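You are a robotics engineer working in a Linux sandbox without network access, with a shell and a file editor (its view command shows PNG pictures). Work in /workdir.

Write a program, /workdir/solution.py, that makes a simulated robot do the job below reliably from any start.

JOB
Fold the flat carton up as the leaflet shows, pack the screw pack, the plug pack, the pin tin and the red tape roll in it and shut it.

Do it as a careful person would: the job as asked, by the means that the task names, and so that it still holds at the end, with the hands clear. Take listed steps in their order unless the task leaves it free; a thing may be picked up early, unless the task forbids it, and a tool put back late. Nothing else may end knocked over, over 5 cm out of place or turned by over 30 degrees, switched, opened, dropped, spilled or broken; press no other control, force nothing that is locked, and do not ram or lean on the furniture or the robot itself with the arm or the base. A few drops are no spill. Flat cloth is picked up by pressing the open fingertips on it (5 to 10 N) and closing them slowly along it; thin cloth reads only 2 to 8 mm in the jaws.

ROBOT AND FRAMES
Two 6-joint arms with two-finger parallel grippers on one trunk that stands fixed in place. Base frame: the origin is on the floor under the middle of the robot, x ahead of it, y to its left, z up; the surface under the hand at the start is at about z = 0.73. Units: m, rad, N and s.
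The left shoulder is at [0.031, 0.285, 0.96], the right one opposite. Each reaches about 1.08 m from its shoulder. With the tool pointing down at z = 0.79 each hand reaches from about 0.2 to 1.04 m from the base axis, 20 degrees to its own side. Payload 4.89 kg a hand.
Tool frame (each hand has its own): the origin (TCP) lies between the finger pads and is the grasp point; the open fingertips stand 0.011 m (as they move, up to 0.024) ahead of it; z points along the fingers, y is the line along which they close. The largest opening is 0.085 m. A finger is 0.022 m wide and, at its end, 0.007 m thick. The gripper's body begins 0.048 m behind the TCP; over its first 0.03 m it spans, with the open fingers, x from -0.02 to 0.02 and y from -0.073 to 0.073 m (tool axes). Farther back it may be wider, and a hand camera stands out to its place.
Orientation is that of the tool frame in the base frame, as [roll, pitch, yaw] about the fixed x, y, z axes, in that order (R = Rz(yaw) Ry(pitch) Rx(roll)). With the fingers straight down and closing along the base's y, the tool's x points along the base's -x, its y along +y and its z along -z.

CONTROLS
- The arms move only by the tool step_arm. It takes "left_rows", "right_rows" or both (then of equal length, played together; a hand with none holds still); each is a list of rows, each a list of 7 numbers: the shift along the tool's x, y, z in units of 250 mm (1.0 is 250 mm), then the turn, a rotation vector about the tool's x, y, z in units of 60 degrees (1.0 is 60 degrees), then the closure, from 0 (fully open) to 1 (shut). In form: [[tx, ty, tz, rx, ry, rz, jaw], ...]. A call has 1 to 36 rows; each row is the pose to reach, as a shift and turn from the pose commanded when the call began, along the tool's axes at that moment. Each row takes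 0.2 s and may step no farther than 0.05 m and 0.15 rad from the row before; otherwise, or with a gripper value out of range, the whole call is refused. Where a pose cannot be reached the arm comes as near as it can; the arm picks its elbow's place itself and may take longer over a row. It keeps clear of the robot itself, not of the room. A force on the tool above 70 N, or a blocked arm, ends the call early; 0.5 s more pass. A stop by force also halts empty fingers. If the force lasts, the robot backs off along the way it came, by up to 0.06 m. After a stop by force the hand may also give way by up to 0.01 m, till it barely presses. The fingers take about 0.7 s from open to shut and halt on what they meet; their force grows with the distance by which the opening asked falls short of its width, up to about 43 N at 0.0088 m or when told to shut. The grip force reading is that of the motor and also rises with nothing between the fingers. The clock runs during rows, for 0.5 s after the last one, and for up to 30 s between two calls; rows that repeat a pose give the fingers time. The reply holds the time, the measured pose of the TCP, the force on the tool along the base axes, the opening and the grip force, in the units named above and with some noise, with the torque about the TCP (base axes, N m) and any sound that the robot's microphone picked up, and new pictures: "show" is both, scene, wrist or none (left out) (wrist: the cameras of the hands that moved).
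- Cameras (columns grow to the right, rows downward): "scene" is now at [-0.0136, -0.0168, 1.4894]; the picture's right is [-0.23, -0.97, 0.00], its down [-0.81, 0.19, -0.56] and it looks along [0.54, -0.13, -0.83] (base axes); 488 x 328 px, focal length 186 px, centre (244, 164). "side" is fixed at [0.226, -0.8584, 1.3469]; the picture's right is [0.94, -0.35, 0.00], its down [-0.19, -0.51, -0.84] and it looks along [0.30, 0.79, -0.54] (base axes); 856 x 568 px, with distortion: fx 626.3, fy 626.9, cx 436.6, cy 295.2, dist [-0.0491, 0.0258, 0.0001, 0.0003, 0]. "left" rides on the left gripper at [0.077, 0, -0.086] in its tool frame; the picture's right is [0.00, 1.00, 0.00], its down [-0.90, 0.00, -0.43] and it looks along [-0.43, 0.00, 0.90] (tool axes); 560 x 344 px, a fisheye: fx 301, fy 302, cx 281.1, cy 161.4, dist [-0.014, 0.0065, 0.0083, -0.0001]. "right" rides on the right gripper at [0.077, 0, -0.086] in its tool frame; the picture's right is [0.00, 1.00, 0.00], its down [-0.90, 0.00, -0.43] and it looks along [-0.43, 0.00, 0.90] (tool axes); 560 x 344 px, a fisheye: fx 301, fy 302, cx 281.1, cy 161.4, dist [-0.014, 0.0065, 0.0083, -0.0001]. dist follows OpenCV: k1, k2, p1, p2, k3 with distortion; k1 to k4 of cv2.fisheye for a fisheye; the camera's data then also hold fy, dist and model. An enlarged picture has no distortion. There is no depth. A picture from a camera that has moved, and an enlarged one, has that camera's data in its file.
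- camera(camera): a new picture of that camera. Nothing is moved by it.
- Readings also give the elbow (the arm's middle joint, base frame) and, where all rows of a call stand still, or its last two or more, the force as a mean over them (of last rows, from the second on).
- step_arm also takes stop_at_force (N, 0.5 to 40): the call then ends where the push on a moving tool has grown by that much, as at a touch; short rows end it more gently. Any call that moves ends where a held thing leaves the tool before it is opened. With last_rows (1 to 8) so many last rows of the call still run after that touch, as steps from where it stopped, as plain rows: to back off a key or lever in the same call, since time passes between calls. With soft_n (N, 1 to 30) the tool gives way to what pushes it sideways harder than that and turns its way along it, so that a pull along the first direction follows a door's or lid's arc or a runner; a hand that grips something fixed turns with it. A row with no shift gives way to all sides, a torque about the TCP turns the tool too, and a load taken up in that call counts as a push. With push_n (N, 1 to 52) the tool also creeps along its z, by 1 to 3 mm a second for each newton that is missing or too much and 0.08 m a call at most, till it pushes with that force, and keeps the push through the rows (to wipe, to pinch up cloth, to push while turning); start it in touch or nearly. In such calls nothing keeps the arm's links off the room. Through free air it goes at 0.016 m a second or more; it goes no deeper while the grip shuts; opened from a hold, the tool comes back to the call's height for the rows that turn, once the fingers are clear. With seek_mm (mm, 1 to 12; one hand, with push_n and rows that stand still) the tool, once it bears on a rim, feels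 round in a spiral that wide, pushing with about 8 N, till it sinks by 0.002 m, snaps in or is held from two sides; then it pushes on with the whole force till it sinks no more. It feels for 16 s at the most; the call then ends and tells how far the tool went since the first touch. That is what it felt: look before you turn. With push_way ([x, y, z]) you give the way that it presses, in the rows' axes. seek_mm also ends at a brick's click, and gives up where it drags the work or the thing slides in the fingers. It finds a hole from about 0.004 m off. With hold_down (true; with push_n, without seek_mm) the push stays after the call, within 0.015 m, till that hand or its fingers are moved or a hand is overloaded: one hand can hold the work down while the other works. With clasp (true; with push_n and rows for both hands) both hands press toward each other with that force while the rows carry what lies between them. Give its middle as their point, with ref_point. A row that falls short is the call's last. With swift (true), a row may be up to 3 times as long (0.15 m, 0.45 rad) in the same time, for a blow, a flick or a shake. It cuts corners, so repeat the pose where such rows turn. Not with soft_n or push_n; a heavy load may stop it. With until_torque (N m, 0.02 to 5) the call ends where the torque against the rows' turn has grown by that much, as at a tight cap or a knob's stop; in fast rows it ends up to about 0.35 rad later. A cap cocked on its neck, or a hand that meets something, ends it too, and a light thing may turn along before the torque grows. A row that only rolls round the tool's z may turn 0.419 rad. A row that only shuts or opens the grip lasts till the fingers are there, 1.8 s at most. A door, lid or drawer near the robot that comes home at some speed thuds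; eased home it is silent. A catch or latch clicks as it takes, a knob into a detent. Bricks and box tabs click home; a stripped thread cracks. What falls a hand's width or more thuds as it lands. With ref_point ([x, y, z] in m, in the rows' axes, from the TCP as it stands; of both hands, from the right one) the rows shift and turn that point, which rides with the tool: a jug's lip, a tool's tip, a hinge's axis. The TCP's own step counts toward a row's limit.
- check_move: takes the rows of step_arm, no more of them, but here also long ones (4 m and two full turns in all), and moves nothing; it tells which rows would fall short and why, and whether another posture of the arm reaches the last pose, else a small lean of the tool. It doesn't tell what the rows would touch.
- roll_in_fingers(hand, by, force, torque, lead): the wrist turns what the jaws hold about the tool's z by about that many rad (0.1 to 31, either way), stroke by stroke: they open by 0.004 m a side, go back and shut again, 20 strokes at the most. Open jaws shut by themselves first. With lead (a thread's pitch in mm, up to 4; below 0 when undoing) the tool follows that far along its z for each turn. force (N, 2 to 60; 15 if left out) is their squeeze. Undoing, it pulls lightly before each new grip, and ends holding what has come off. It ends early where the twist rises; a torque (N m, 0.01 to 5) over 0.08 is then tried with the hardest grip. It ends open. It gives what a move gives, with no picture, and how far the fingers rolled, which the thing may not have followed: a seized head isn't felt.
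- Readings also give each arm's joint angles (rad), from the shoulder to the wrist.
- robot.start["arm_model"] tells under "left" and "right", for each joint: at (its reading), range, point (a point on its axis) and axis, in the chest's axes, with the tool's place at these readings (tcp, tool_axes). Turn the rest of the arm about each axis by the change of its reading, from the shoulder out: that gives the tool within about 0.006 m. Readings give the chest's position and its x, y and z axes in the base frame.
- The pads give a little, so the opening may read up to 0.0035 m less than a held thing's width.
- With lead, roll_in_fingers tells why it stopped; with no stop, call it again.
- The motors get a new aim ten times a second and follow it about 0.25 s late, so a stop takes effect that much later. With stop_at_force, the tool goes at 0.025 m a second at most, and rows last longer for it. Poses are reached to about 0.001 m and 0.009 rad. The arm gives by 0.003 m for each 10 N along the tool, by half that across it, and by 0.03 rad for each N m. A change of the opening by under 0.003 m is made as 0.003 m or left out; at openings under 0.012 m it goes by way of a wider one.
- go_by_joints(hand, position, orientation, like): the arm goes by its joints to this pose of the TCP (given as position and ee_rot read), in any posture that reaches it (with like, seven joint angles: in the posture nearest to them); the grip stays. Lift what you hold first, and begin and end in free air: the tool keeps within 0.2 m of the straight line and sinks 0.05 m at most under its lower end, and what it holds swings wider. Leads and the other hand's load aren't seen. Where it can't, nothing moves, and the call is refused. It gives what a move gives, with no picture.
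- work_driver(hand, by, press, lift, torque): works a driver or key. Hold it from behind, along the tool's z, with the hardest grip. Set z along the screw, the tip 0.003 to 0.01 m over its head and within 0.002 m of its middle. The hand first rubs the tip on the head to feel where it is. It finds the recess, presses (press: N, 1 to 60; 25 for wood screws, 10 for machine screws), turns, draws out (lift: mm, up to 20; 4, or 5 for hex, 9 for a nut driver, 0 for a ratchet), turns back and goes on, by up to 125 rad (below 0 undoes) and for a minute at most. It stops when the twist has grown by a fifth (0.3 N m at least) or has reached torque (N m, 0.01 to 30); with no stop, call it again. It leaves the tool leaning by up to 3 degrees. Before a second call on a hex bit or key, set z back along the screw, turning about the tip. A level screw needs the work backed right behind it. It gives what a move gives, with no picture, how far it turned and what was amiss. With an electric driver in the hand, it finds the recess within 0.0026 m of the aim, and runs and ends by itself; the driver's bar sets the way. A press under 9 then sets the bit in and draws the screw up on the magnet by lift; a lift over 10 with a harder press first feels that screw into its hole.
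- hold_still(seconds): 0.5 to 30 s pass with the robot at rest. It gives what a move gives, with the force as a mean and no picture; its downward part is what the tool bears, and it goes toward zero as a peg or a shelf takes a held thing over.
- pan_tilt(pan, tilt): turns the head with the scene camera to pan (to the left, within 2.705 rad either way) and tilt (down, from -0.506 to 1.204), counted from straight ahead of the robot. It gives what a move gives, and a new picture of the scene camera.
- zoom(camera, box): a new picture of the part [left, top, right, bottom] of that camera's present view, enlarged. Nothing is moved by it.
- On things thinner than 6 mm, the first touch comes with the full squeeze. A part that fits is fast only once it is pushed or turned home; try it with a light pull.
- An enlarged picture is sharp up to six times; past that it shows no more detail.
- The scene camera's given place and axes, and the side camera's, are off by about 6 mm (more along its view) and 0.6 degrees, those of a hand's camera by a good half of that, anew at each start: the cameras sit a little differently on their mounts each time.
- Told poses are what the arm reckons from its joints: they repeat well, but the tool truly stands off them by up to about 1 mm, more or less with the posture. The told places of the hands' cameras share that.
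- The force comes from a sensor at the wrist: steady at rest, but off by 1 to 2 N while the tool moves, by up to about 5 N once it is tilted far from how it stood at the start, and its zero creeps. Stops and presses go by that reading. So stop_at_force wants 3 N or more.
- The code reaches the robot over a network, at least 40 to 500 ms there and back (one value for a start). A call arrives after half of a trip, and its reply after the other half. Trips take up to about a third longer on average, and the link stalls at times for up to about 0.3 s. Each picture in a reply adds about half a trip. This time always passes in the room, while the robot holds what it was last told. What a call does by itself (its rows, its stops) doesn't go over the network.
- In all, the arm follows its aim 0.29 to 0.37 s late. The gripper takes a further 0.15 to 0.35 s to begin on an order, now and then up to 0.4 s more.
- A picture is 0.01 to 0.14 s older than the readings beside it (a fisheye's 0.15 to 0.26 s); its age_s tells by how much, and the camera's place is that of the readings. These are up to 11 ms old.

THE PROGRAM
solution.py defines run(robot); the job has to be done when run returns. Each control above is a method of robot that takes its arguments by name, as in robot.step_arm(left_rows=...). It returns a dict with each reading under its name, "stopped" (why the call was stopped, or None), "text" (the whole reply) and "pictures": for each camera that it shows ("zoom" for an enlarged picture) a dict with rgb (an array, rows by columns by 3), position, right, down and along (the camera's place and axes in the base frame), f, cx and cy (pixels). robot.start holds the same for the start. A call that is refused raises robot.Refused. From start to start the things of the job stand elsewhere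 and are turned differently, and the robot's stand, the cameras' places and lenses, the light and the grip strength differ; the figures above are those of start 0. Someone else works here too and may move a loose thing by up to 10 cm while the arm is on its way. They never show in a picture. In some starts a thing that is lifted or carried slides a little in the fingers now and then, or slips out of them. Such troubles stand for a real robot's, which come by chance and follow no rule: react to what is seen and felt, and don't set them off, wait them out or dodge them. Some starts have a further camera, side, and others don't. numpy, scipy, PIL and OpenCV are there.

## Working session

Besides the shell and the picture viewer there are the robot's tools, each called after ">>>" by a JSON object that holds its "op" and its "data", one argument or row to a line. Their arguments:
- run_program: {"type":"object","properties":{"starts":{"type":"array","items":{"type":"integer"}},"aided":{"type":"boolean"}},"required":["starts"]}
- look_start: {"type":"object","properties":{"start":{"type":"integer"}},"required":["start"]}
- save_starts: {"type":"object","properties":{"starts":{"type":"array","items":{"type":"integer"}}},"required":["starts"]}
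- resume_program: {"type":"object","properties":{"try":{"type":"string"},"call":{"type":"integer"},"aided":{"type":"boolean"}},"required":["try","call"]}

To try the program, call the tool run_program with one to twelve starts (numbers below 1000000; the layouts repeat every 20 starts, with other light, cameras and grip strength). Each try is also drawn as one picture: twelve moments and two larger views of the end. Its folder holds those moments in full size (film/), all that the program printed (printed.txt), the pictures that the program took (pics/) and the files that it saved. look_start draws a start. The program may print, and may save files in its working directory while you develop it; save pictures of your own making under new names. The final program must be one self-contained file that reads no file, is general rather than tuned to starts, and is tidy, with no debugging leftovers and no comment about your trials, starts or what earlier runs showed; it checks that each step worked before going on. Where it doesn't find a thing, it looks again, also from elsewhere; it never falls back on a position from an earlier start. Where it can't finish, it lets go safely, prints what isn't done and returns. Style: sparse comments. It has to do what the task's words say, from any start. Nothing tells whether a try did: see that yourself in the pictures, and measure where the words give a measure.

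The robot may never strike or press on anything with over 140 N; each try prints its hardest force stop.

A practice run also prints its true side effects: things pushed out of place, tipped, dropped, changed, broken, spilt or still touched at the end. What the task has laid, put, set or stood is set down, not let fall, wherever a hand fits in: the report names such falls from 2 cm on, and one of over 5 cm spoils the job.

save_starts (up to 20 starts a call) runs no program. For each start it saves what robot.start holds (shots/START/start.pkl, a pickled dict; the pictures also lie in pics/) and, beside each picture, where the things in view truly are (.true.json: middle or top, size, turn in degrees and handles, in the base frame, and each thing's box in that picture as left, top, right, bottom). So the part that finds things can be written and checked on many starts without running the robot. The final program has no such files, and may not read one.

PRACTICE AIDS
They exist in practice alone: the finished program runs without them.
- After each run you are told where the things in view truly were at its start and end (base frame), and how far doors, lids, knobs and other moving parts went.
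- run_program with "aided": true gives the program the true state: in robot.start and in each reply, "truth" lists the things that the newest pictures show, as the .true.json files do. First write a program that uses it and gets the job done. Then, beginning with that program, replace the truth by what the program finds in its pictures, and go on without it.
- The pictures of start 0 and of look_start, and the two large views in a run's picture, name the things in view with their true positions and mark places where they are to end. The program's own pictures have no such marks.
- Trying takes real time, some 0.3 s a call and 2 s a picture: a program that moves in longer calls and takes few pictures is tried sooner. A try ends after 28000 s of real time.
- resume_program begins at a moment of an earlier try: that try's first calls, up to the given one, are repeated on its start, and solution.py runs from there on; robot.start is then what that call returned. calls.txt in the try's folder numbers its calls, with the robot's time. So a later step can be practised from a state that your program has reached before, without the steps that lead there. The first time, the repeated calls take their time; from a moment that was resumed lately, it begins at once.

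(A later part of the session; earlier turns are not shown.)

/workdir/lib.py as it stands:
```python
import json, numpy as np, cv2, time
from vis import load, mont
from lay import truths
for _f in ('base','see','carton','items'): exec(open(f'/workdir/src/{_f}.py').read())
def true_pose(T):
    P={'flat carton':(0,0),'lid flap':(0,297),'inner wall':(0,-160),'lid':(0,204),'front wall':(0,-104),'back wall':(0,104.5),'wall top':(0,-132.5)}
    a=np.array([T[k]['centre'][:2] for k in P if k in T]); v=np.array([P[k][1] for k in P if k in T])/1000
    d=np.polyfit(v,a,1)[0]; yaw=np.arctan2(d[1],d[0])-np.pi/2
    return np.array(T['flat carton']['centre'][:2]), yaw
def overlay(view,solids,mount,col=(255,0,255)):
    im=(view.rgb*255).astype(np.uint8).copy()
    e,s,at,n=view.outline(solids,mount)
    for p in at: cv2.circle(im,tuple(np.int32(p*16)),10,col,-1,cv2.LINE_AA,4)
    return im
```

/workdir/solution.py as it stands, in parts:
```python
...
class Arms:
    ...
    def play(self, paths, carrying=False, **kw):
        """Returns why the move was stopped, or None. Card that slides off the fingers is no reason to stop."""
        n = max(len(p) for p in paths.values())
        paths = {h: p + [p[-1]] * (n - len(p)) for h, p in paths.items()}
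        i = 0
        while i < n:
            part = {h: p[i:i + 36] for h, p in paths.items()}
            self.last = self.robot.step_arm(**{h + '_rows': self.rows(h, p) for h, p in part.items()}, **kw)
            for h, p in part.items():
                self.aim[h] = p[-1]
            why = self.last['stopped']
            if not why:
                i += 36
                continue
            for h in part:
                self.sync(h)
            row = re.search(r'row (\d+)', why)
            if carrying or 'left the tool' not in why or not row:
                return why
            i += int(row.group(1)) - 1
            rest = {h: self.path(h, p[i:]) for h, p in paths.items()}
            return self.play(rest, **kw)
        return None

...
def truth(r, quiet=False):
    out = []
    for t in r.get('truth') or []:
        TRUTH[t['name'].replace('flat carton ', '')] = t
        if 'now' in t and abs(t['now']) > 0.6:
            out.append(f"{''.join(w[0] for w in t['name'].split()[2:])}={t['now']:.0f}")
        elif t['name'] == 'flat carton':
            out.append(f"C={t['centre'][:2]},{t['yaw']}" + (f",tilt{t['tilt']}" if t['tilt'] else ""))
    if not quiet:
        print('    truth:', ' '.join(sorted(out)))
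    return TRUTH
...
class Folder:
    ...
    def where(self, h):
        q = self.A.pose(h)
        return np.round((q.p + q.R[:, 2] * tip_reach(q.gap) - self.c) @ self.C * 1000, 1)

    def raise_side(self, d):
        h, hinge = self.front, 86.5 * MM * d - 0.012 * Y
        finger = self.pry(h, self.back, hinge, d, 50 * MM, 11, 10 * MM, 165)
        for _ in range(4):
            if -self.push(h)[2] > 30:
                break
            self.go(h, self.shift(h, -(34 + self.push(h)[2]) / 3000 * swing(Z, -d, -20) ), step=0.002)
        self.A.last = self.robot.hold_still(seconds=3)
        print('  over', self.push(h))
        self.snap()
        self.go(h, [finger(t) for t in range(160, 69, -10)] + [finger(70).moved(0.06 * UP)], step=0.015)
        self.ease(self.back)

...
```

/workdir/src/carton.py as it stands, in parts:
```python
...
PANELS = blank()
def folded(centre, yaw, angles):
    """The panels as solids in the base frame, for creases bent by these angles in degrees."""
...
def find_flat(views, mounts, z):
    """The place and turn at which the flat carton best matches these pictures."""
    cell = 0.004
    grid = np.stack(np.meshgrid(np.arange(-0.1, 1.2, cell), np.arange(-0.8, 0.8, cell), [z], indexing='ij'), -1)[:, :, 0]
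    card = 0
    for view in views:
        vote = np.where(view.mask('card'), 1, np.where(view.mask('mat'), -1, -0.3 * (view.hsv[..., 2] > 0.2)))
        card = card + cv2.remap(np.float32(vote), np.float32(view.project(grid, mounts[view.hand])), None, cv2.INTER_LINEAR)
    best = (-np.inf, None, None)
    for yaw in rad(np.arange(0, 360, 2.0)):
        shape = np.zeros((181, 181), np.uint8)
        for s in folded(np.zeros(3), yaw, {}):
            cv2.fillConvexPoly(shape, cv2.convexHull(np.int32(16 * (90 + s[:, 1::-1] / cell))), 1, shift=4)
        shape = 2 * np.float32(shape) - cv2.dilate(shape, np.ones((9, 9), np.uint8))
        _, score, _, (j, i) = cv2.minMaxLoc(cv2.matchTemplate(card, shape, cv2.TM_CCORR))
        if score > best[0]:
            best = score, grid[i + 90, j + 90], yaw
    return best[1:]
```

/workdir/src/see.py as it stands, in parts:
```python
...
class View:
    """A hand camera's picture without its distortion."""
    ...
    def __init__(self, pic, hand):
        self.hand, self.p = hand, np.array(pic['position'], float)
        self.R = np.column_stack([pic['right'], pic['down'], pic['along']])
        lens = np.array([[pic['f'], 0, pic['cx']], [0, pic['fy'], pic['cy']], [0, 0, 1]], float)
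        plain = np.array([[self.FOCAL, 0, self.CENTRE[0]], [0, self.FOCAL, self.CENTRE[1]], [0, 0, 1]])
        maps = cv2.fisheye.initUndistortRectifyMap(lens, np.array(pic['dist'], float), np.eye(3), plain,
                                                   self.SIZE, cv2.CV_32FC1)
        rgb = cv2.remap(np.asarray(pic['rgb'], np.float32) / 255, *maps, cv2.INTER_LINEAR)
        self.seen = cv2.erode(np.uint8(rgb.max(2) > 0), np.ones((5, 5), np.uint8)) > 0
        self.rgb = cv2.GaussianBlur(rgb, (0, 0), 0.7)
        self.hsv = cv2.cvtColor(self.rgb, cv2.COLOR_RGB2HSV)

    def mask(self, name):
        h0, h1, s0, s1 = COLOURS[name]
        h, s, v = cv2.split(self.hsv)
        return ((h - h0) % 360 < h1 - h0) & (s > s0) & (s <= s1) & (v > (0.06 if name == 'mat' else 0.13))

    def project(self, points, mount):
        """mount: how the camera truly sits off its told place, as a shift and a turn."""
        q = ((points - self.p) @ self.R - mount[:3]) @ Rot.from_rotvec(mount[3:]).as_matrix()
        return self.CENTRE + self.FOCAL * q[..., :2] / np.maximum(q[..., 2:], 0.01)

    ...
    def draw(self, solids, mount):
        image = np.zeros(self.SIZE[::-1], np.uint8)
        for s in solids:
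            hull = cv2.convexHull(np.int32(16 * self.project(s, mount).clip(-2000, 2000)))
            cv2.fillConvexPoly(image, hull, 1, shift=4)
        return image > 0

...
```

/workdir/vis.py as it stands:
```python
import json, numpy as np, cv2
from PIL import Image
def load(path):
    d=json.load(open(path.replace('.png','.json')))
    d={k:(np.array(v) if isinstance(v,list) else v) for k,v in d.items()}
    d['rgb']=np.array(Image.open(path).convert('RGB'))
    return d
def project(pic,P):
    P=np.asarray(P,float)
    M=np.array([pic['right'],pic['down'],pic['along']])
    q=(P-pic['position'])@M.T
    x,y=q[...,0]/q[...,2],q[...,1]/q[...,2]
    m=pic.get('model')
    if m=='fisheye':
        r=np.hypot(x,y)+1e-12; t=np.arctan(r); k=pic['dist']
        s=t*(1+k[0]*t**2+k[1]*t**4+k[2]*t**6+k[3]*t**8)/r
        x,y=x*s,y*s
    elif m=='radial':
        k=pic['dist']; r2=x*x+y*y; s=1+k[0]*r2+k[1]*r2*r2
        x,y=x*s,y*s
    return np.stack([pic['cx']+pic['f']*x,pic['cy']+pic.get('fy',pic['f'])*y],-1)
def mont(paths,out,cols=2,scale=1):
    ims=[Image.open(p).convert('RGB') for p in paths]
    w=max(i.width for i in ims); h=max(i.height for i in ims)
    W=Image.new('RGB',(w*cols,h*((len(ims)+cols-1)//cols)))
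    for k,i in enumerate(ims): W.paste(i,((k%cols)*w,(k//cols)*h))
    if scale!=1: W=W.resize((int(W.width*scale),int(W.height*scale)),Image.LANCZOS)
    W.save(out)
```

View /workdir/pics/m.png

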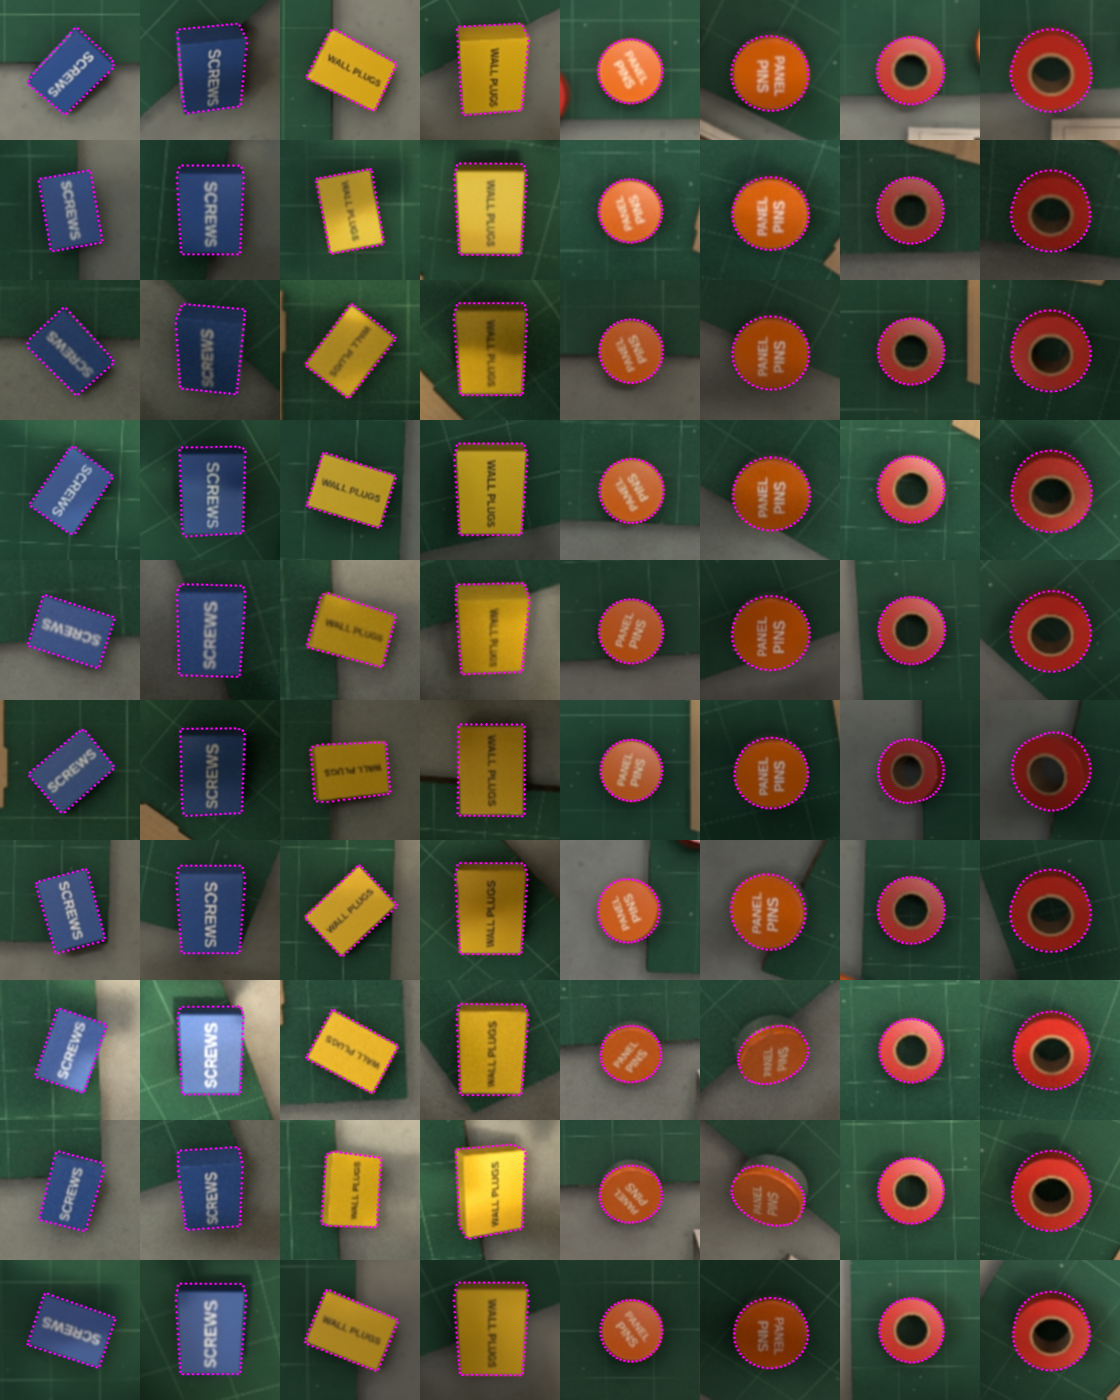

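```bash
cd /workdir
cat > src/base.py <<'E'
"""Folds a flat mailer carton, packs four things in it and shuts it."""
import re

import cv2
import numpy as np
from scipy.spatial.transform import Rotation as Rot

HANDS = ('left', 'right')
X, Y, Z = np.eye(3)
MM = 0.001
TABLE = 0.73
OPEN = 0.085
FINGER_W, FINGER_T = 11 * MM, 6.5 * MM  # half width, thickness
HALF = 1.5 * MM  # half the card's thickness
rad = np.radians


class Trouble(Exception):
    pass


def vec(*a):
    return np.array(a, float)


def unit(v):
    return v / np.linalg.norm(v)


def turn(axis, angle):
    return Rot.from_rotvec(unit(axis) * angle).as_matrix()


def rotvec(R):
    return Rot.from_matrix(R).as_rotvec()


def swing(d, n, deg):
    """The direction d, turned towards n."""
    return d * np.cos(rad(deg)) + n * np.sin(rad(deg))


def frame(z, x):
    """Tool axes with the fingers along z and the camera towards x."""
    z = unit(z)
    x = unit(x - (x @ z) * z)
    return np.column_stack([x, np.cross(z, x), z])


def blend(a, b, n):
    return [np.add(a, k * np.subtract(b, a)) for k in np.arange(1, n + 1) / n]


def tip_reach(gap):
    """How far the fingertips stand ahead of the TCP at this opening."""
    s = (gap / 2 - 0.005) / 0.057
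    return 0.0105 + 0.057 * (np.sqrt(1 - s * s) - 0.753)


class Pose:
    def __init__(self, p, R, gap):
        self.p, self.R, self.gap = np.array(p, float), np.array(R, float), float(gap)

    def moved(self, d=(0, 0, 0), gap=None):
        return Pose(self.p + d, self.R, self.gap if gap is None else gap)

    def turned(self, point, Q):
        return Pose(point + Q @ (self.p - point), Q @ self.R, self.gap)

    def towards(self, o, t):
        R = self.R @ Rot.from_rotvec(t * rotvec(self.R.T @ o.R)).as_matrix()
        return Pose(self.p + t * (o.p - self.p), R, self.gap + t * (o.gap - self.gap))

    def tip(self):
        return self.p + self.R[:, 2] * tip_reach(self.gap)


class Arms:
    """Moves the hands through poses given in the base frame."""

    def __init__(self, robot):
        self.robot, self.last, self.heard = robot, robot.start, ''
        self.aim = {h: self.pose(h) for h in HANDS}
        self.camera = {}
        for h, q in self.aim.items():
            pic = robot.start['pictures'][h]
            axes = np.column_stack([pic['right'], pic['down'], pic['along']])
            self.camera[h] = q.R.T @ (pic['position'] - q.p), q.R.T @ axes

    def pose(self, h):
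        R = Rot.from_euler('xyz', self.last[h + '_ee_rot']).as_matrix()
        return Pose(self.last[h + '_position'], R, self.gap(h))

    def gap(self, h):
        return min(self.last[h + '_finger_gap'], OPEN)

    def sync(self, h):
        self.aim[h] = self.pose(h).moved(gap=self.aim[h].gap)

    def rows(self, h, poses):
        a = self.aim[h]
        return [[*map(float, a.R.T @ (q.p - a.p) / 0.25), *map(float, rotvec(a.R.T @ q.R) / rad(60)),
                 float(np.clip(1 - q.gap / OPEN, 0, 1))] for q in poses]

    def path(self, h, goals, step=0.03, angle=0.13):
        out, a = [], self.aim[h]
        for b in goals if isinstance(goals, list) else [goals]:
            n = max(np.linalg.norm(b.p - a.p) / step, np.linalg.norm(rotvec(a.R.T @ b.R)) / angle, 1)
            n = int(np.ceil(n - 1e-6))
            out += [a.towards(b, (i + 1) / n) for i in range(n)]
            a = b
        return out

    def play(self, paths, carrying=False, show='none', **options):
        """Returns why the move was stopped, or None. Card that slides off the fingers is no reason to stop."""
        n = max(len(p) for p in paths.values())
        paths = {h: p + [p[-1]] * (n - len(p)) for h, p in paths.items()}
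        for i in range(0, n, 36):
            rows = {h + '_rows': self.rows(h, p[i:i + 36]) for h, p in paths.items()}
            self.last = self.robot.step_arm(**rows, show=show if i + 36 >= n else 'none', **options)
            self.heard += self.last['text']
            why = self.last['stopped']
            for h, p in paths.items():
                self.aim[h] = p[i:i + 36][-1]
                if why:
                    self.sync(h)
            if why:
                row = re.search(r'row (\d+)', why)
                if carrying or 'left the tool' not in why or not row:
                    return why
                i += int(row.group(1)) - 1
                return self.play({h: self.path(h, p[i:]) for h, p in paths.items()}, show=show, **options)
        return None

    def wait(self, seconds):
        self.last = self.robot.hold_still(seconds=seconds)

    def looking(self, h, eye, along, top):
        """The pose that puts the hand's camera at eye, looking along, with the picture's top towards top."""
        offset, axes = self.camera[h]
        down = -unit(top - (top @ along) * along)
        R = np.column_stack([np.cross(down, along), down, along]) @ axes.T
        return Pose(eye - R @ offset, R, OPEN)
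E
cat > src/job.py <<'E'


def on_panel(d, deg, length, lap):
    """Where the tip of an upright finger goes to hold a panel at this angle, lapping its edge."""
    e = swing(d, Z, deg)
    return length * e - HALF * swing(d, Z, deg + 90) - lap * (Z if deg < 90 else e)


def backing(points, m, R, thick=FINGER_T):
    """How far the fingers must back off along m to be just clear of these points."""
    q, w = points @ R, m @ R + 1e-9
    t = (q[None] - np.array([[-FINGER_W, -thick, -1], [FINGER_W, thick, 0]])[:, None]) / w
    enter, leave = t.min(0).max(1), t.max(0).min(1)
    return leave[enter < leave].max()


class Bench:
    """Knows where the carton is. Its frame has x along the front wall and y towards the lid.

    The hand at the front wall is called front, the one at the lid back."""
    LOOKOUTS = ((0.52, 0.17), (0.68, 0.30), (0.42, 0.34), (0.70, 0.15), (0.58, 0.48))

    def __init__(self, robot):
        self.A = Arms(robot)
        self.mounts = {h: np.zeros(6) for h in HANDS}
        self.angles = {}
        self.set_carton(vec(0.5, 0, TABLE), np.pi)

    def set_carton(self, centre, yaw):
        self.c, self.yaw, self.C = np.array(centre, float), yaw, turn(Z, yaw)
        self.front, self.back = HANDS if self.C[1, 1] < 0 else HANDS[::-1]
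        self.sides = (1, -1) if self.C[0, 0] > 0 else (-1, 1)  # far, near
        self.near = self.sides[1] * X
        self.upright = frame(-Z, self.near)

    def at(self, p, R, gap=0.0, x=0.0, y=0.0):
        """The pose that puts the point (x, y) of the fingertips' plane at p; p and R are in the carton's frame."""
        R = self.C @ R
        return Pose(self.c + self.C @ p - R @ vec(x, y, tip_reach(gap)), R, gap)

    def local(self, p):
        return (p - self.c) @ self.C

    def shift(self, h, d, gap=None):
        return self.A.aim[h].moved(self.C @ d, gap)

    def push(self, h):
        return -np.array(self.A.last[h + '_force']) @ self.C

    def play(self, paths, **options):
        why = self.A.play(paths, **options)
        if why:
            raise Trouble(why)

    def go(self, h, goals, step=0.03, angle=0.13):
        self.play({h: self.A.path(h, goals, step, angle)})

    def touch(self, h, goal, step=MM, force=3):
        """Feels its way towards goal and tells whether it met something."""
        self.A.sync(h)
        return bool(self.A.play({h: self.A.path(h, goal, step)}, stop_at_force=force))

    def grip(self, h, gap):
        self.go(h, [self.A.aim[h].moved(gap=gap)] * 3)
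        return self.A.gap(h)

    def route(self, h, goal):
        """A way to goal that keeps above the carton."""
        top = max(s[:, 2].max() for s in folded(self.c, self.yaw, self.angles)) + 0.06
        now = self.A.aim[h]
        return [q.moved(max(top - q.p[2], 0) * Z) for q in (now, goal)] + [goal]

    def look(self, goals):
        """Takes the hands through lists of poses and returns their pictures."""
        self.play({h: self.A.path(h, g + g[-1:] * 2, 0.04) for h, g in goals.items()}, show='wrist')
        for h in goals:
            self.A.sync(h)
        return [View(self.A.last['pictures'][h], h) for h in goals]

    def look_out(self, x, y):
        return self.look({h: self.route(h, self.A.looking(h, vec(x, side * y, TABLE + 0.44), -Z, -X))
                          for h, side in zip(HANDS, (1, -1))})

    def look_over(self, places):
        eye = 0.1 * self.near + 0.26 * Z
        along, top = self.C @ swing(-Z, -self.near, 22), self.C @ self.near
        return self.look({h: self.route(h, self.A.looking(h, self.c + self.C @ (eye + y * Y), along, top))
                          for h, y in places.items()})

    def calibrate(self, views, z_spread):
        """Finds the flat carton and the errors of the hand cameras' mounts together."""
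        def model(x):
            return folded(x[:3], x[3], {}), dict(zip(HANDS, x[4:].reshape(2, 6)))
        spread = [0.02, 0.02, z_spread, 0.05] + ([0.003] * 3 + [0.005] * 3) * 2
        x, _, share = fit(views, 'card', model, [*self.c, self.yaw] + [0] * 12, spread)
        self.set_carton(x[:3], x[3])
        self.mounts = model(x)[1]
        return share

    def find_carton(self):
        for lookout in self.LOOKOUTS:
            views = self.look_out(*lookout)
            centre, yaw, self.mat_x = find_flat(views, self.mounts, TABLE + 0.013)
            self.set_carton(centre, yaw)
            if self.calibrate(views, 0.01) < 0.5:
                continue
            F, B = self.front, self.back
            views += self.look({h: [self.A.looking(h, self.c + self.C @ vec(0, y, 0.25), -Z, self.C @ top)]
                                for h, y, top in ((F, -0.11, Y), (B, 0.24, -Y))})
            views += self.look_over({F: -0.08, B: 0.22})
            if self.calibrate(views, 0.01) < 0.7:
                continue
            self.go(F, self.at(0.015 * Z, self.upright, 0.02))
            self.touch(F, self.at(0.006 * Z, self.upright, 0.02), 0.003)
            if self.touch(F, self.at(-0.008 * Z, self.upright, 0.02)):
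                self.c[2] = self.A.aim[F].tip()[2] - HALF
                self.calibrate(views, 0.0001)
                return
        raise Trouble('the carton was not found')

    def survey(self, places, *creases):
        """Measures where the carton is now, and how far these creases are bent."""
        for further in (0, 0.05, 0.1):
            views = self.look_over({h: y + further * (1 if h == self.back else -1) for h, y in places.items()})
            centre, yaw, self.angles, share = track(views, self.mounts, self.c, self.yaw, self.angles, creases)
            self.set_carton(centre, yaw)
            if share > 0.35:
                return views
        raise Trouble('the carton is not seen as it should be')


class Folder(Bench):
    def hold_down(self, h, p, lean):
        out = Y if h == self.back else -Y
        R = frame(swing(-Z, -out, lean), out)
        self.go(h, [self.at(p + 0.14 * Z + 0.05 * out, R), self.at(p + 0.015 * Z, R)])
        if not self.touch(h, self.at(p, R), 0.002, 4):
            raise Trouble('the carton is not under the hand')

    def press(self, h, force=29):
        self.A.sync(h)
        for _ in range(4):
            now = -self.push(h)[2]
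            if now > 0.85 * force:
                break
            self.go(h, self.A.aim[h].moved(-(force - now) / 2200 * vec(0.15, 0, 1)), 0.004)

    def ease(self, h):
        if -self.push(h)[2] < 8:
            self.A.sync(h)
        self.go(h, self.A.aim[h].moved(self.A.pose(h).p - self.A.aim[h].p + MM * Z), 0.004)

    def pry(self, hinge, d, length, force, rise, to):
        """Lifts the edge of a flat panel by friction, walks the fingers down past it and swings it up."""
        A, h, gap = self.A, self.front, 20 * MM
        edge = hinge + length * d
        R = frame(-Z, d) if d[1] else self.upright
        x = -FINGER_W * np.sign(R[:, 0] @ d)

        def beside(out, up):
            return self.at(edge + (out * d + up * Z) * MM, R, gap, x)
        # Coming from the card's side nudges away anything that lies close to the edge.
        self.go(h, [beside(-18, 100), beside(-18, 8), beside(10, 8), beside(4, 5)], 0.02)
        if self.touch(h, beside(4, -5)):
            low = self.shift(h, 0.3 * MM * Z)
        else:
            low = beside(4, -1.5)
        self.press(self.back)
        self.go(h, [low] * 2)
        zero = self.push(h)
        self.go(h, self.shift(h, -5.5 * MM * d), 0.5 * MM)
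        for _ in range(6):
            now = -(self.push(h) - zero) @ d
            if now > 0.85 * force:
                break
            self.go(h, self.shift(h, -min((force - now) / 3500, 1.5 * MM) * d), 0.5 * MM)
        t = np.degrees(np.arcsin(rise / length))
        self.go(h, [self.shift(h, length * (swing(d, Z, k * t) - d) - k * MM * d) for k in (0.1, 0.3, 0.6, 1)])
        out = self.C @ d
        side = np.sign(np.cross(Z, out) @ A.aim[h].R[:, 1])
        for corner, axis, deg in ((1, Z, 4), (1, out, 12), (1, Z, -4), (-1, Z, -4), (-1, out, -12), (-1, Z, 4)):
            a = A.aim[h]
            pivot = a.p + a.R @ vec(x, corner * (gap / 2 + FINGER_T), tip_reach(gap))
            self.go(h, a.turned(pivot, turn(axis, side * rad(deg))), angle=0.05)

        def finger(deg):
            return self.at(hinge + on_panel(d, deg, length, 7 * MM), R, gap, x)
        squeeze = (A.aim[h].p - finger(t).p) @ self.C

        def pressing(deg):
            fade = np.clip((75 - deg) / 35, 0, 1)
            return finger(deg).moved(fade * self.C @ (squeeze @ d * swing(d, Z, deg - t) + squeeze[2] * Z))
        self.go(h, [pressing(deg) for deg in np.arange(t + 4, to + 4, 4).clip(0, to)], 0.008)
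        return finger

    def raise_side(self, s):
        """Card springs back, so it is bent well past upright and held there."""
        finger = self.pry(86.5 * MM * s * X - 0.012 * Y, s * X, 50 * MM, 11, 10 * MM, 165)
        self.A.wait(6)
        self.go(self.front, [finger(t) for t in range(160, 69, -10)] + [finger(70).moved(0.06 * Z)], 0.015)
        self.ease(self.back)
        self.angles.update({('side', s): 92, ('front ear', s): -40, ('back ear', s): -40})

    def fold_ear(self, end, s, to, hold):
        h, out = (self.front, -Y) if end == 'front ear' else (self.back, Y)
        hinge = (87 * s * X + 75.5 * out + 9 * Z) * MM

        def finger(deg):
            n = swing(out, -s * X, deg + 90)
            back = HALF + FINGER_W * abs(n[0]) + FINGER_T * abs(n[1])
            return self.at(hinge + 42 * MM * swing(out, -s * X, deg) - back * n, self.upright)
        start = int(min(self.angles[end, s], 20) - 22)
        self.go(h, [finger(start).moved(0.08 * Z), finger(start)])
        self.go(h, [finger(t) for t in range(start + 5, to, 10)] + [finger(to)], 0.01)
        if hold:
            self.A.wait(hold)
        self.go(h, [finger(t) for t in range(to, 44, -15)] + [finger(40), finger(40).moved(0.08 * Z)], 0.02)
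        self.angles[end, s] = 85

    def raise_front(self):
        finger = self.pry(-79 * MM * Y, -Y, 105.5 * MM, 9, 14 * MM, 97)
        self.go(self.front, [finger(t) for t in (80, 65, 50, 38)])
        self.go(self.front, self.shift(self.front, 0.06 * Z - 0.02 * Y))
        self.angles.update(front=40, top=0, inner=0)

    def roll_front(self):
        """Rolls the front wall over the ears: one finger leads the inner wall, the other ends behind the outer."""
        h, R = self.front, self.upright
        inner = np.sign(R[1, 1])

        def finger(front, top, wall, gap=0.05):
            t = front + top + wall
            p = (-79 * Y + 50 * swing(-Y, Z, front) + 7 * swing(-Y, Z, front + top)) * MM
            p = p + on_panel(-Y, t, 47.5 * MM, 10 * MM)
            if t > 190:
                gap = min(gap, p[1] + 80.5 * MM + (265 - t) * 0.06 * MM)
            return self.at(p, R, gap, y=inner * (gap / 2 + FINGER_T * np.clip((190 - t) / 20, 0, 1)))
        way = (30, 0, 0), (88, 5, 5), (90, 45, 14), (90, 65, 14), (90, 80, 18), (90, 90, 40), (90, 90, 65)
        self.go(h, [finger(*way[0]).moved(0.05 * Z), finger(*way[0])])
        for a, b in zip(way, way[1:]):
            self.go(h, [finger(*angles) for angles in blend(a, b, 8)], 0.012)
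        self.angles.update(front=90, top=90, inner=90)

    def lock_front(self):
        """Pinches the double wall low down, then presses its tabs into their slots."""
        A, h, R = self.A, self.front, self.upright

        def pinch(z, gap):
            return self.at(vec(0, -80.5, z) * MM, R, gap * MM, y=-np.sign(R[1, 1]) * max(gap, 10) * MM / 2)
        A.heard = ''
        self.go(h, [pinch(6, 30)] * 2)
        self.go(h, [pinch(6, 20), pinch(6.5, 16), pinch(7, 12), pinch(7.5, 8), pinch(8, 0), pinch(8, 0)])
        for lean in (8, 0, 8, 0):
            self.go(h, pinch(8, 0).turned(self.c + self.C @ vec(0, -80.5, 8) * MM, turn(self.C @ X, rad(lean))), angle=0.04)
        self.go(h, [pinch(8, 30)] * 3 + [pinch(70, 30)])
        self.go(h, [self.at(vec(0, -73, z) * MM, R) for z in (66, 66, 66, 66, 55)])
        A.sync(h)
        for _ in range(7):
            self.go(h, self.shift(h, -3 * MM * Z), 1.5 * MM)
            if -self.push(h)[2] > 22:
                break
        self.go(h, self.shift(h, 0.05 * Z))
        return 'click' in A.heard

    def hold_front(self):
        h, p = self.front, vec(0, -75.7, 20) * MM
        self.go(h, [self.at(p + 0.07 * Z, self.upright, 0.035), self.at(p + 0.002 * Z, self.upright, 0.035)])
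        self.go(h, [self.at(p, self.upright)] * 4)
        if not 7 * MM < self.A.gap(h) < 13 * MM:
            raise Trouble('the front wall is not between the fingers')

    def let_go_front(self):
        self.grip(self.front, 0.03)
        self.go(self.front, self.shift(self.front, 0.08 * Z))

    def lid(self, back, lid=0):
        """The lid's crease, its direction and its inner normal, for these angles of the two back creases."""
        return (79 * Y + 50.2 * swing(Y, Z, back)) * MM, swing(Y, Z, back + lid), swing(Y, Z, back + lid + 90)

    def on_lid(self, back, lid, along, gap):
        o, e, _ = self.lid(back, lid)
        return self.at(o + along * MM * e, frame(-e, self.near), gap)

    def raise_back(self):
        """The front hand tips the tray until the back hand can take the lid by its end."""
        A, F, B = self.A, self.front, self.back
        level, pivot = A.aim[F], vec(0, -80.5 * MM, -HALF)

        def tipped(deg):
            return level.turned(self.c + self.C @ pivot, turn(self.C @ X, rad(deg)))
        end, e = pivot + 0.400 * swing(Y, Z, 23.7), swing(Y, Z, 38)
        R = frame(-e, self.near)
        self.go(B, self.at(end + 0.06 * e + 0.02 * Z, R, 0.07))
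        self.go(F, [tipped(t) for t in range(5, 26, 5)])
        self.go(B, self.at(end - 0.025 * e, R, 0.07), 0.015)
        shares = np.linspace(0.1, 1, 10)
        self.play({F: [tipped(25 * (1 - k)) for k in shares],
                   B: [A.aim[B].towards(self.on_lid(45, 0, 165, 0.03), k) for k in shares]})
        self.go(B, self.on_lid(45, 0, 130, 0.024), 0.01)
        self.go(B, [self.on_lid(45, 0, 130, 0)] * 3)
        if not MM < A.gap(B) < 6 * MM:
            raise Trouble('the lid is not between the fingers')
        self.go(B, [self.on_lid(*a, 130, 0) for a in blend((45, 0), (90, 0), 9)])
        A.wait(4)
        self.go(B, [self.on_lid(*a, 130, 0) for a in blend((90, 0), (37, 9), 6)])
        self.angles.update(back=37, lid=9)

    def fold_wing(self, s):
        h, d = self.front, s * X
        o, e, n = self.lid(self.angles['back'], self.angles['lid'])
        o = o + 82 * MM * d
        out, along = np.meshgrid(np.arange(43.0), np.arange(52, 141.0))
        out, along = (a[along < 140.5 - out * 15 / 42, None] * MM for a in (out, along))

        def finger(deg):
            k = np.clip((deg - 40) / 60, 0, 1)
            R = frame(swing(-Z, Y, 30 * k), -Y)
            a, m = swing(d, n, deg), swing(d, n, deg - 90)
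            tip = o + (38 - 6 * k) * MM * a + (116 - 36 * k) * MM * e
            return self.at(tip + backing(o + out * a + along * e + HALF * m - tip, m, R) * m, R)
        self.go(h, self.route(h, finger(-25).moved(0.09 * Z)) + [finger(-25)])
        self.go(h, [finger(t) for t in range(-20, 166, 5)], 0.012)
        self.A.wait(7)
        self.go(h, [finger(t) for t in range(150, 69, -10)] + [finger(70).moved(0.09 * Z)], 0.02)
        self.angles['wing', s] = 93

    def fold_flap(self):
        h, back, lid = self.back, self.angles['back'], self.angles['lid']

        def bent(lower, deg, gap=0.0, beyond=7):
            o, e, n = self.lid(back - lower, lid)
            a = swing(e, n, deg)
            return self.at(o + 147.9 * MM * e + beyond * MM * a, frame(-a, self.near), gap)
        self.grip(h, 0.014)
        self.go(h, bent(0, 0, 0.014), 0.012)
        self.go(h, [bent(0, 0)] * 3)
        self.go(h, [bent(*a) for a in blend((0, 0), (22, 115), 20)])
        self.go(h, [bent(*a) for a in blend((22, 115), (6, 55), 10)])
        self.go(h, [bent(6, 55, 0.04)] * 3 + [bent(6, 55, 0.06, 70)])
        self.angles['flap'] = 52

    def lid_finger(self, back, lid, along, lean):
        """The open hand with its upper finger on the lid; without along, the lower one backs the back wall."""
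        o, e, n = self.lid(back, lid)
        R, gap = frame(swing(-Z, -Y, lean), self.near), 0.07
        card = o + np.arange(149.0)[:, None] * MM * e - HALF * n
        if along:
            tip, m = o + along * MM * e, -n
        else:
            tip, m = (81 * MM - (gap + FINGER_T / 2) * np.cos(rad(lean))) * Y, Z
        tip = tip + backing(card - tip, m, R, FINGER_T / 2) * m
        return self.at(tip, R, gap, y=np.sign(R[2, 1]) * (gap + FINGER_T) / 2)

    def lower_lid(self):
        F, B = self.front, self.back
        self.hold_down(F, vec(0, -76 * MM, 0.05), 35)
        self.press(F, 22)
        way = (22, 0, 128, 45), (60, 5, 128, 45), (90, 15, 70, 45), (90, 35, 65, 40), (90, 55, 68, 32)
        start = self.lid_finger(*way[0])
        self.go(B, self.route(B, start.moved(0.09 * self.C @ swing(Y, Z, 45))) + [start])
        for a, b in zip(way, way[1:]):
            self.go(B, [self.lid_finger(*k) for k in blend(a, b, 8)], 0.015)
        self.go(B, self.lid_finger(90, 63, 0, 30), 0.004)

    def tuck_flap(self):
        F, B, R = self.front, self.back, frame(-Z, -Y)

        def finger(lid, flap):
            o, e, n = self.lid(90, lid)
            return self.at(o + 147.9 * MM * e + 31 * MM * swing(e, n, flap) + HALF * swing(e, n, flap - 90), R, x=-FINGER_W)
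        self.ease(F)
        self.go(F, [self.shift(F, -0.04 * Y + 0.02 * Z), self.at(vec(0, -0.135, 0.13), R), finger(62, 30)])
        self.A.sync(F)
        self.go(F, [finger(62, flap) for flap in range(35, 106, 5)])
        lids = np.arange(64, 77, 2)
        self.play({B: [self.lid_finger(90, lid + 1, 0, 30) for lid in lids],
                   F: [finger(lid, 105 - (lid - 62) * 0.2) for lid in lids]})
        self.go(B, [self.lid_finger(90, lid, 0, 30) for lid in (79, 81)])
        self.go(F, self.shift(F, -0.05 * Y + 0.03 * Z))
        self.go(B, [self.lid_finger(90, lid, 0, 30) for lid in range(82, 95, 2)])
        self.A.wait(3)
        self.go(B, self.shift(B, 0.1 * swing(Z, Y, 20)))
        self.angles.update(back=89, lid=91, flap=88)
E
cat >> src/carton.py <<'E'


def track(views, mounts, centre, yaw, angles, creases):
    """Fits a partly folded carton, starting from what is expected. These creases may stand at any angle."""
    votes = [view.votes() for view in views]
    names = list(angles)
    x = vec(*centre[:2], yaw, *angles.values())

    def model(x):
        return folded(vec(x[0], x[1], centre[2]), x[2], dict(zip(names, x[3:]))), mounts

    def cover(x):
        solids = model(x)[0]
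        return sum(vote[view.draw(solids, mounts[view.hand])].sum() for view, vote in zip(views, votes))
    axes = np.eye(len(x))
    for _ in range(2):
        for i in (3 + names.index(name) for name in creases):
            expected = angles[names[i - 3]]
            tries = np.arange(-60 if 'ear' in names[i - 3][0] else 0, 131, 5)
            x[i] = max(tries, key=lambda a: cover(x + (a - x[i]) * axes[i]) - 3 * abs(a - expected))
        best = cover(x)
        for step in (0.04, 0.015, 0.005):
            moves = [k * step * m for m in (axes[0], axes[1], 5 * axes[2]) for k in (1, -1)]
            while max(scores := [cover(x + m) for m in moves]) > best:
                best, x = max(scores), x + moves[np.argmax(scores)]
    x, _, share = fit(views, 'card', model, x, [0.01, 0.01, 0.05] + [4] * len(names), (8, 5, 3, 2))
    return vec(x[0], x[1], centre[2]), x[2], dict(zip(names, x[3:])), share
E
python3 - <<'E'
s=open('/workdir/src/see.py').read()
s=s.replace('''    def project(self''','''    def votes(self):
        """How much each pixel speaks for card. Dark ones may be fingers in front of it."""
        return np.float32(np.where(self.mask('card'), 1, np.where(self.mask('mat'), -1, -0.2 * (self.hsv[..., 2] > 0.25))))

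    def project(self''')
open('/workdir/src/see.py','w').write(s)
s=open('/workdir/src/carton.py').read()
s=s.replace('''    card = 0
    for view in views:
        vote = np.where(view.mask('card'), 1, np.where(view.mask('mat'), -1, -0.3 * (view.hsv[..., 2] > 0.2)))
        card = card + cv2.remap(np.float32(vote), np.float32(view.project(grid, mounts[view.hand])), None, cv2.INTER_LINEAR)
''','''    card = sum(cv2.remap(view.votes(), np.float32(view.project(grid, mounts[view.hand])), None, cv2.INTER_LINEAR)
               for view in views)
    mat = np.append(grid[card < -0.9, 0], 0.5)
''').replace("    return best[1:]\n","    return *best[1:], np.percentile(mat, [2, 98]).mean()\n").replace('best matches these pictures."""','best matches these pictures, and the mat\'s middle in x."""')
open('/workdir/src/carton.py','w').write(s)
E
cat > src/dbg.py <<'E'


# ---- practice only ----
import sys as _sys, time as _time, pickle as _pickle, base64 as _b64
_LOG = open('log.txt', 'w')
TRUTH = {}
SNAP = set()
NCALL = [0]
def log(*a):
    print(*a, file=_LOG, flush=True)
def short(k):
    return ''.join(w[0] for w in k[0].split()) + '+-'[k[1] < 0] if isinstance(k, tuple) else k[:2]
def tname(k):
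    if isinstance(k, tuple):
        return ('right ' if k[1] > 0 else 'left ') + ('lid wing' if k[0] == 'wing' else k[0])
    return {'front': 'front wall', 'top': 'wall top', 'inner': 'inner wall', 'back': 'back wall', 'lid': 'lid', 'flap': 'lid flap', 'bottom': '-'}[k]
def take_truth(r):
    for t in r.get('truth') or []:
        TRUTH[t['name'].replace('flat carton ', '')] = t
def truth_line(J):
    t = TRUTH.get('flat carton')
    if not t: return ''
    d = (np.array(t['centre']) - J.c) @ J.C * 1000
    s = f"true-est=({d[0]:.1f},{d[1]:.1f},{(t['yaw'] - np.degrees(J.yaw) + 180) % 360 - 180:.1f})" + (f" tilt{t['tilt']}" if t['tilt'] else '')
    return s + ' ' + ' '.join(f"{short(k)}={TRUTH[tname(k)]['now']:.0f}" for k in PANELS if k[0] != 'tab' and abs(TRUTH.get(tname(k), {}).get('now', 0)) > 1.5)
def debug(J, robot):
    A = J.A
    take_truth(robot.start)
    cam = 'side' if 'side' in robot.start['pictures'] else 'scene'
    for name in ('step_arm', 'hold_still', 'zoom', 'camera'):
        def wrap(f):
            def g(**kw):
                NCALL[0] += 1
                r = f(**kw); take_truth(r); return r
            return g
        setattr(robot, name, wrap(getattr(robot, name)))
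    pic = robot.start['pictures'][cam]
    def snap():
        q = (J.c + J.C @ vec(0, 0.04, 0.05) - pic['position']) @ np.column_stack([pic['right'], pic['down'], pic['along']])
        u, v, w = pic['cx'] + pic['f'] * q[0] / q[2], pic['cy'] + pic['f'] * q[1] / q[2], pic['f'] * 0.24 / q[2]
        H, W = pic['rgb'].shape[:2]
        robot.zoom(camera=cam, box=[int(max(u - w, 0)), int(max(v - .8 * w, 0)), int(min(u + w, W)), int(min(v + .8 * w, H))])
        log(f'      snap #{NCALL[0]}', truth_line(J))
    J.snap = snap
    play, depth = A.play, [0]
    def logged(paths, **kw):
        f, names = _sys._getframe(1), []
        while f and f.f_code.co_name != 'run':
            if f.f_code.co_name not in ('go', 'play', 'logged', '<lambda>', 'w'): names.append(f'{f.f_code.co_name}:{f.f_lineno}')
            f = f.f_back
        want = {h: p[-1] for h, p in paths.items()}
        why = play(paths, **kw)
        s = f"#{NCALL[0]} t={A.last['time']:.0f} {'<'.join(names[:2])}"
        for h in paths:
            q = A.pose(h)
            s += f" | {'F' if h == J.front else 'B'} tip={np.round(J.local(q.tip()) * 1000, 1).tolist()} F={np.round(J.push(h)).astype(int).tolist()} gap={q.gap * 1000:.1f}"
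            e, a = np.linalg.norm(q.p - want[h].p) * 1000, np.degrees(np.linalg.norm(rotvec(q.R.T @ want[h].R)))
            if e > 2 or a > 1.5: s += f' ERR={e:.0f}mm,{a:.0f}d'
        for h in HANDS:
            if h not in paths and np.linalg.norm(J.push(h)) > 4: s += f" oF={np.round(J.push(h)).astype(int).tolist()}"
        keys = ('time', 'left', 'right', 'chest', 'head', 'truth', 'picture')
        more = [l[:150] for l in A.last['text'].splitlines() if l.strip() and not l.startswith(keys)]
        log(s, *(['STOP ' + why[:60]] if why else more))
        if SNAP & {n.split(':')[0] for n in names[:1]}: snap()
        return why
    A.play = logged
    survey = J.survey
    def w(*a):
        c0, y0 = J.c.copy(), J.yaw
        views = survey(*a)
        d = J.local(c0) * -1000
        log(f"   SURVEY moved=({d[0]:.1f},{d[1]:.1f},{np.degrees(J.yaw - y0):.1f}) share={SHARE[0]:.2f}", ' '.join(f'{short(k)}={v:.0f}' for k, v in J.angles.items()), '\n          ', truth_line(J))
        save(J)
        return views
    J.survey = w
SHARE = [0]
_fit = fit
def fit(*a, **k):
    r = _fit(*a, **k); SHARE[0] = r[2]; return r
STATES = {}
def save(J):
    STATES[NCALL[0]] = {k: v for k, v in J.__dict__.items() if k != 'A' and not callable(v)}, {h: (q.p, q.R, q.gap) for h, q in J.A.aim.items()}, J.A.camera
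    _pickle.dump(STATES, open('states.pkl', 'wb'))
def restore(J, blob, n):
    d, aims, J.A.camera = _pickle.loads(_b64.b64decode(blob))
    J.__dict__.update(d); J.A.aim = {h: Pose(*a) for h, a in aims.items()}; NCALL[0] = n
E
cat > b.sh <<'E'
cat src/base.py src/see.py src/carton.py src/items.py src/job.py src/pack.py src/dbg.py exp.py > solution.py && python3 -c "import solution"
E
touch src/pack.py
cat > exp.py <<'E'
def run(robot):
    J = Folder(robot); debug(J, robot)
    SNAP.update({'raise_side','lock_front','raise_back','fold_flap','lower_lid','tuck_flap'})
    J.find_carton(); log('found', truth_line(J), SHARE, J.c, J.mat_x)
    F, B = J.front, J.back
    far, near = J.sides
    J.hold_down(B, 0.025*Y, 32)
    J.survey({F:-0.1})
    for s in J.sides:
        J.raise_side(s); J.survey({F:-0.1}, ('side',s), ('front ear',s)); assert J.angles['side',s]>70
    J.press(B,20)
    for s in J.sides: J.fold_ear('front ear',s,155,0)
    J.ease(B); J.go(B,J.shift(B,0.01*Z)); J.hold_down(B,0.06*Y,32)
    J.survey({F:-0.12}, ('front ear',far), ('front ear',near))
    J.raise_front(); J.survey({F:-0.14},'front'); assert J.angles['front']>20
    J.roll_front(); ok=J.lock_front(); log('click',ok)
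    J.ease(B); J.go(B,J.shift(B,0.1*Z))
    J.survey({F:-0.14,B:0.2},'front',('back ear',far),('back ear',near)); assert ok
    J.hold_front()
    for s in J.sides: J.fold_ear('back ear',s,160,5)
    J.survey({B:0.2},('back ear',far),('back ear',near))
    J.raise_back(); J.let_go_front()
    J.survey({F:-0.1},'back')
    for s in J.sides: J.fold_wing(s)
    J.survey({F:-0.1},('wing',far),('wing',near))
    J.hold_front(); J.fold_flap(); J.let_go_front()
    J.survey({F:-0.12,B:0.25},'flap')
    J.lower_lid(); J.tuck_flap()
    J.survey({F:-0.14,B:0.14},'lid')
E
sh b.sh
```

```text
(no output)
```

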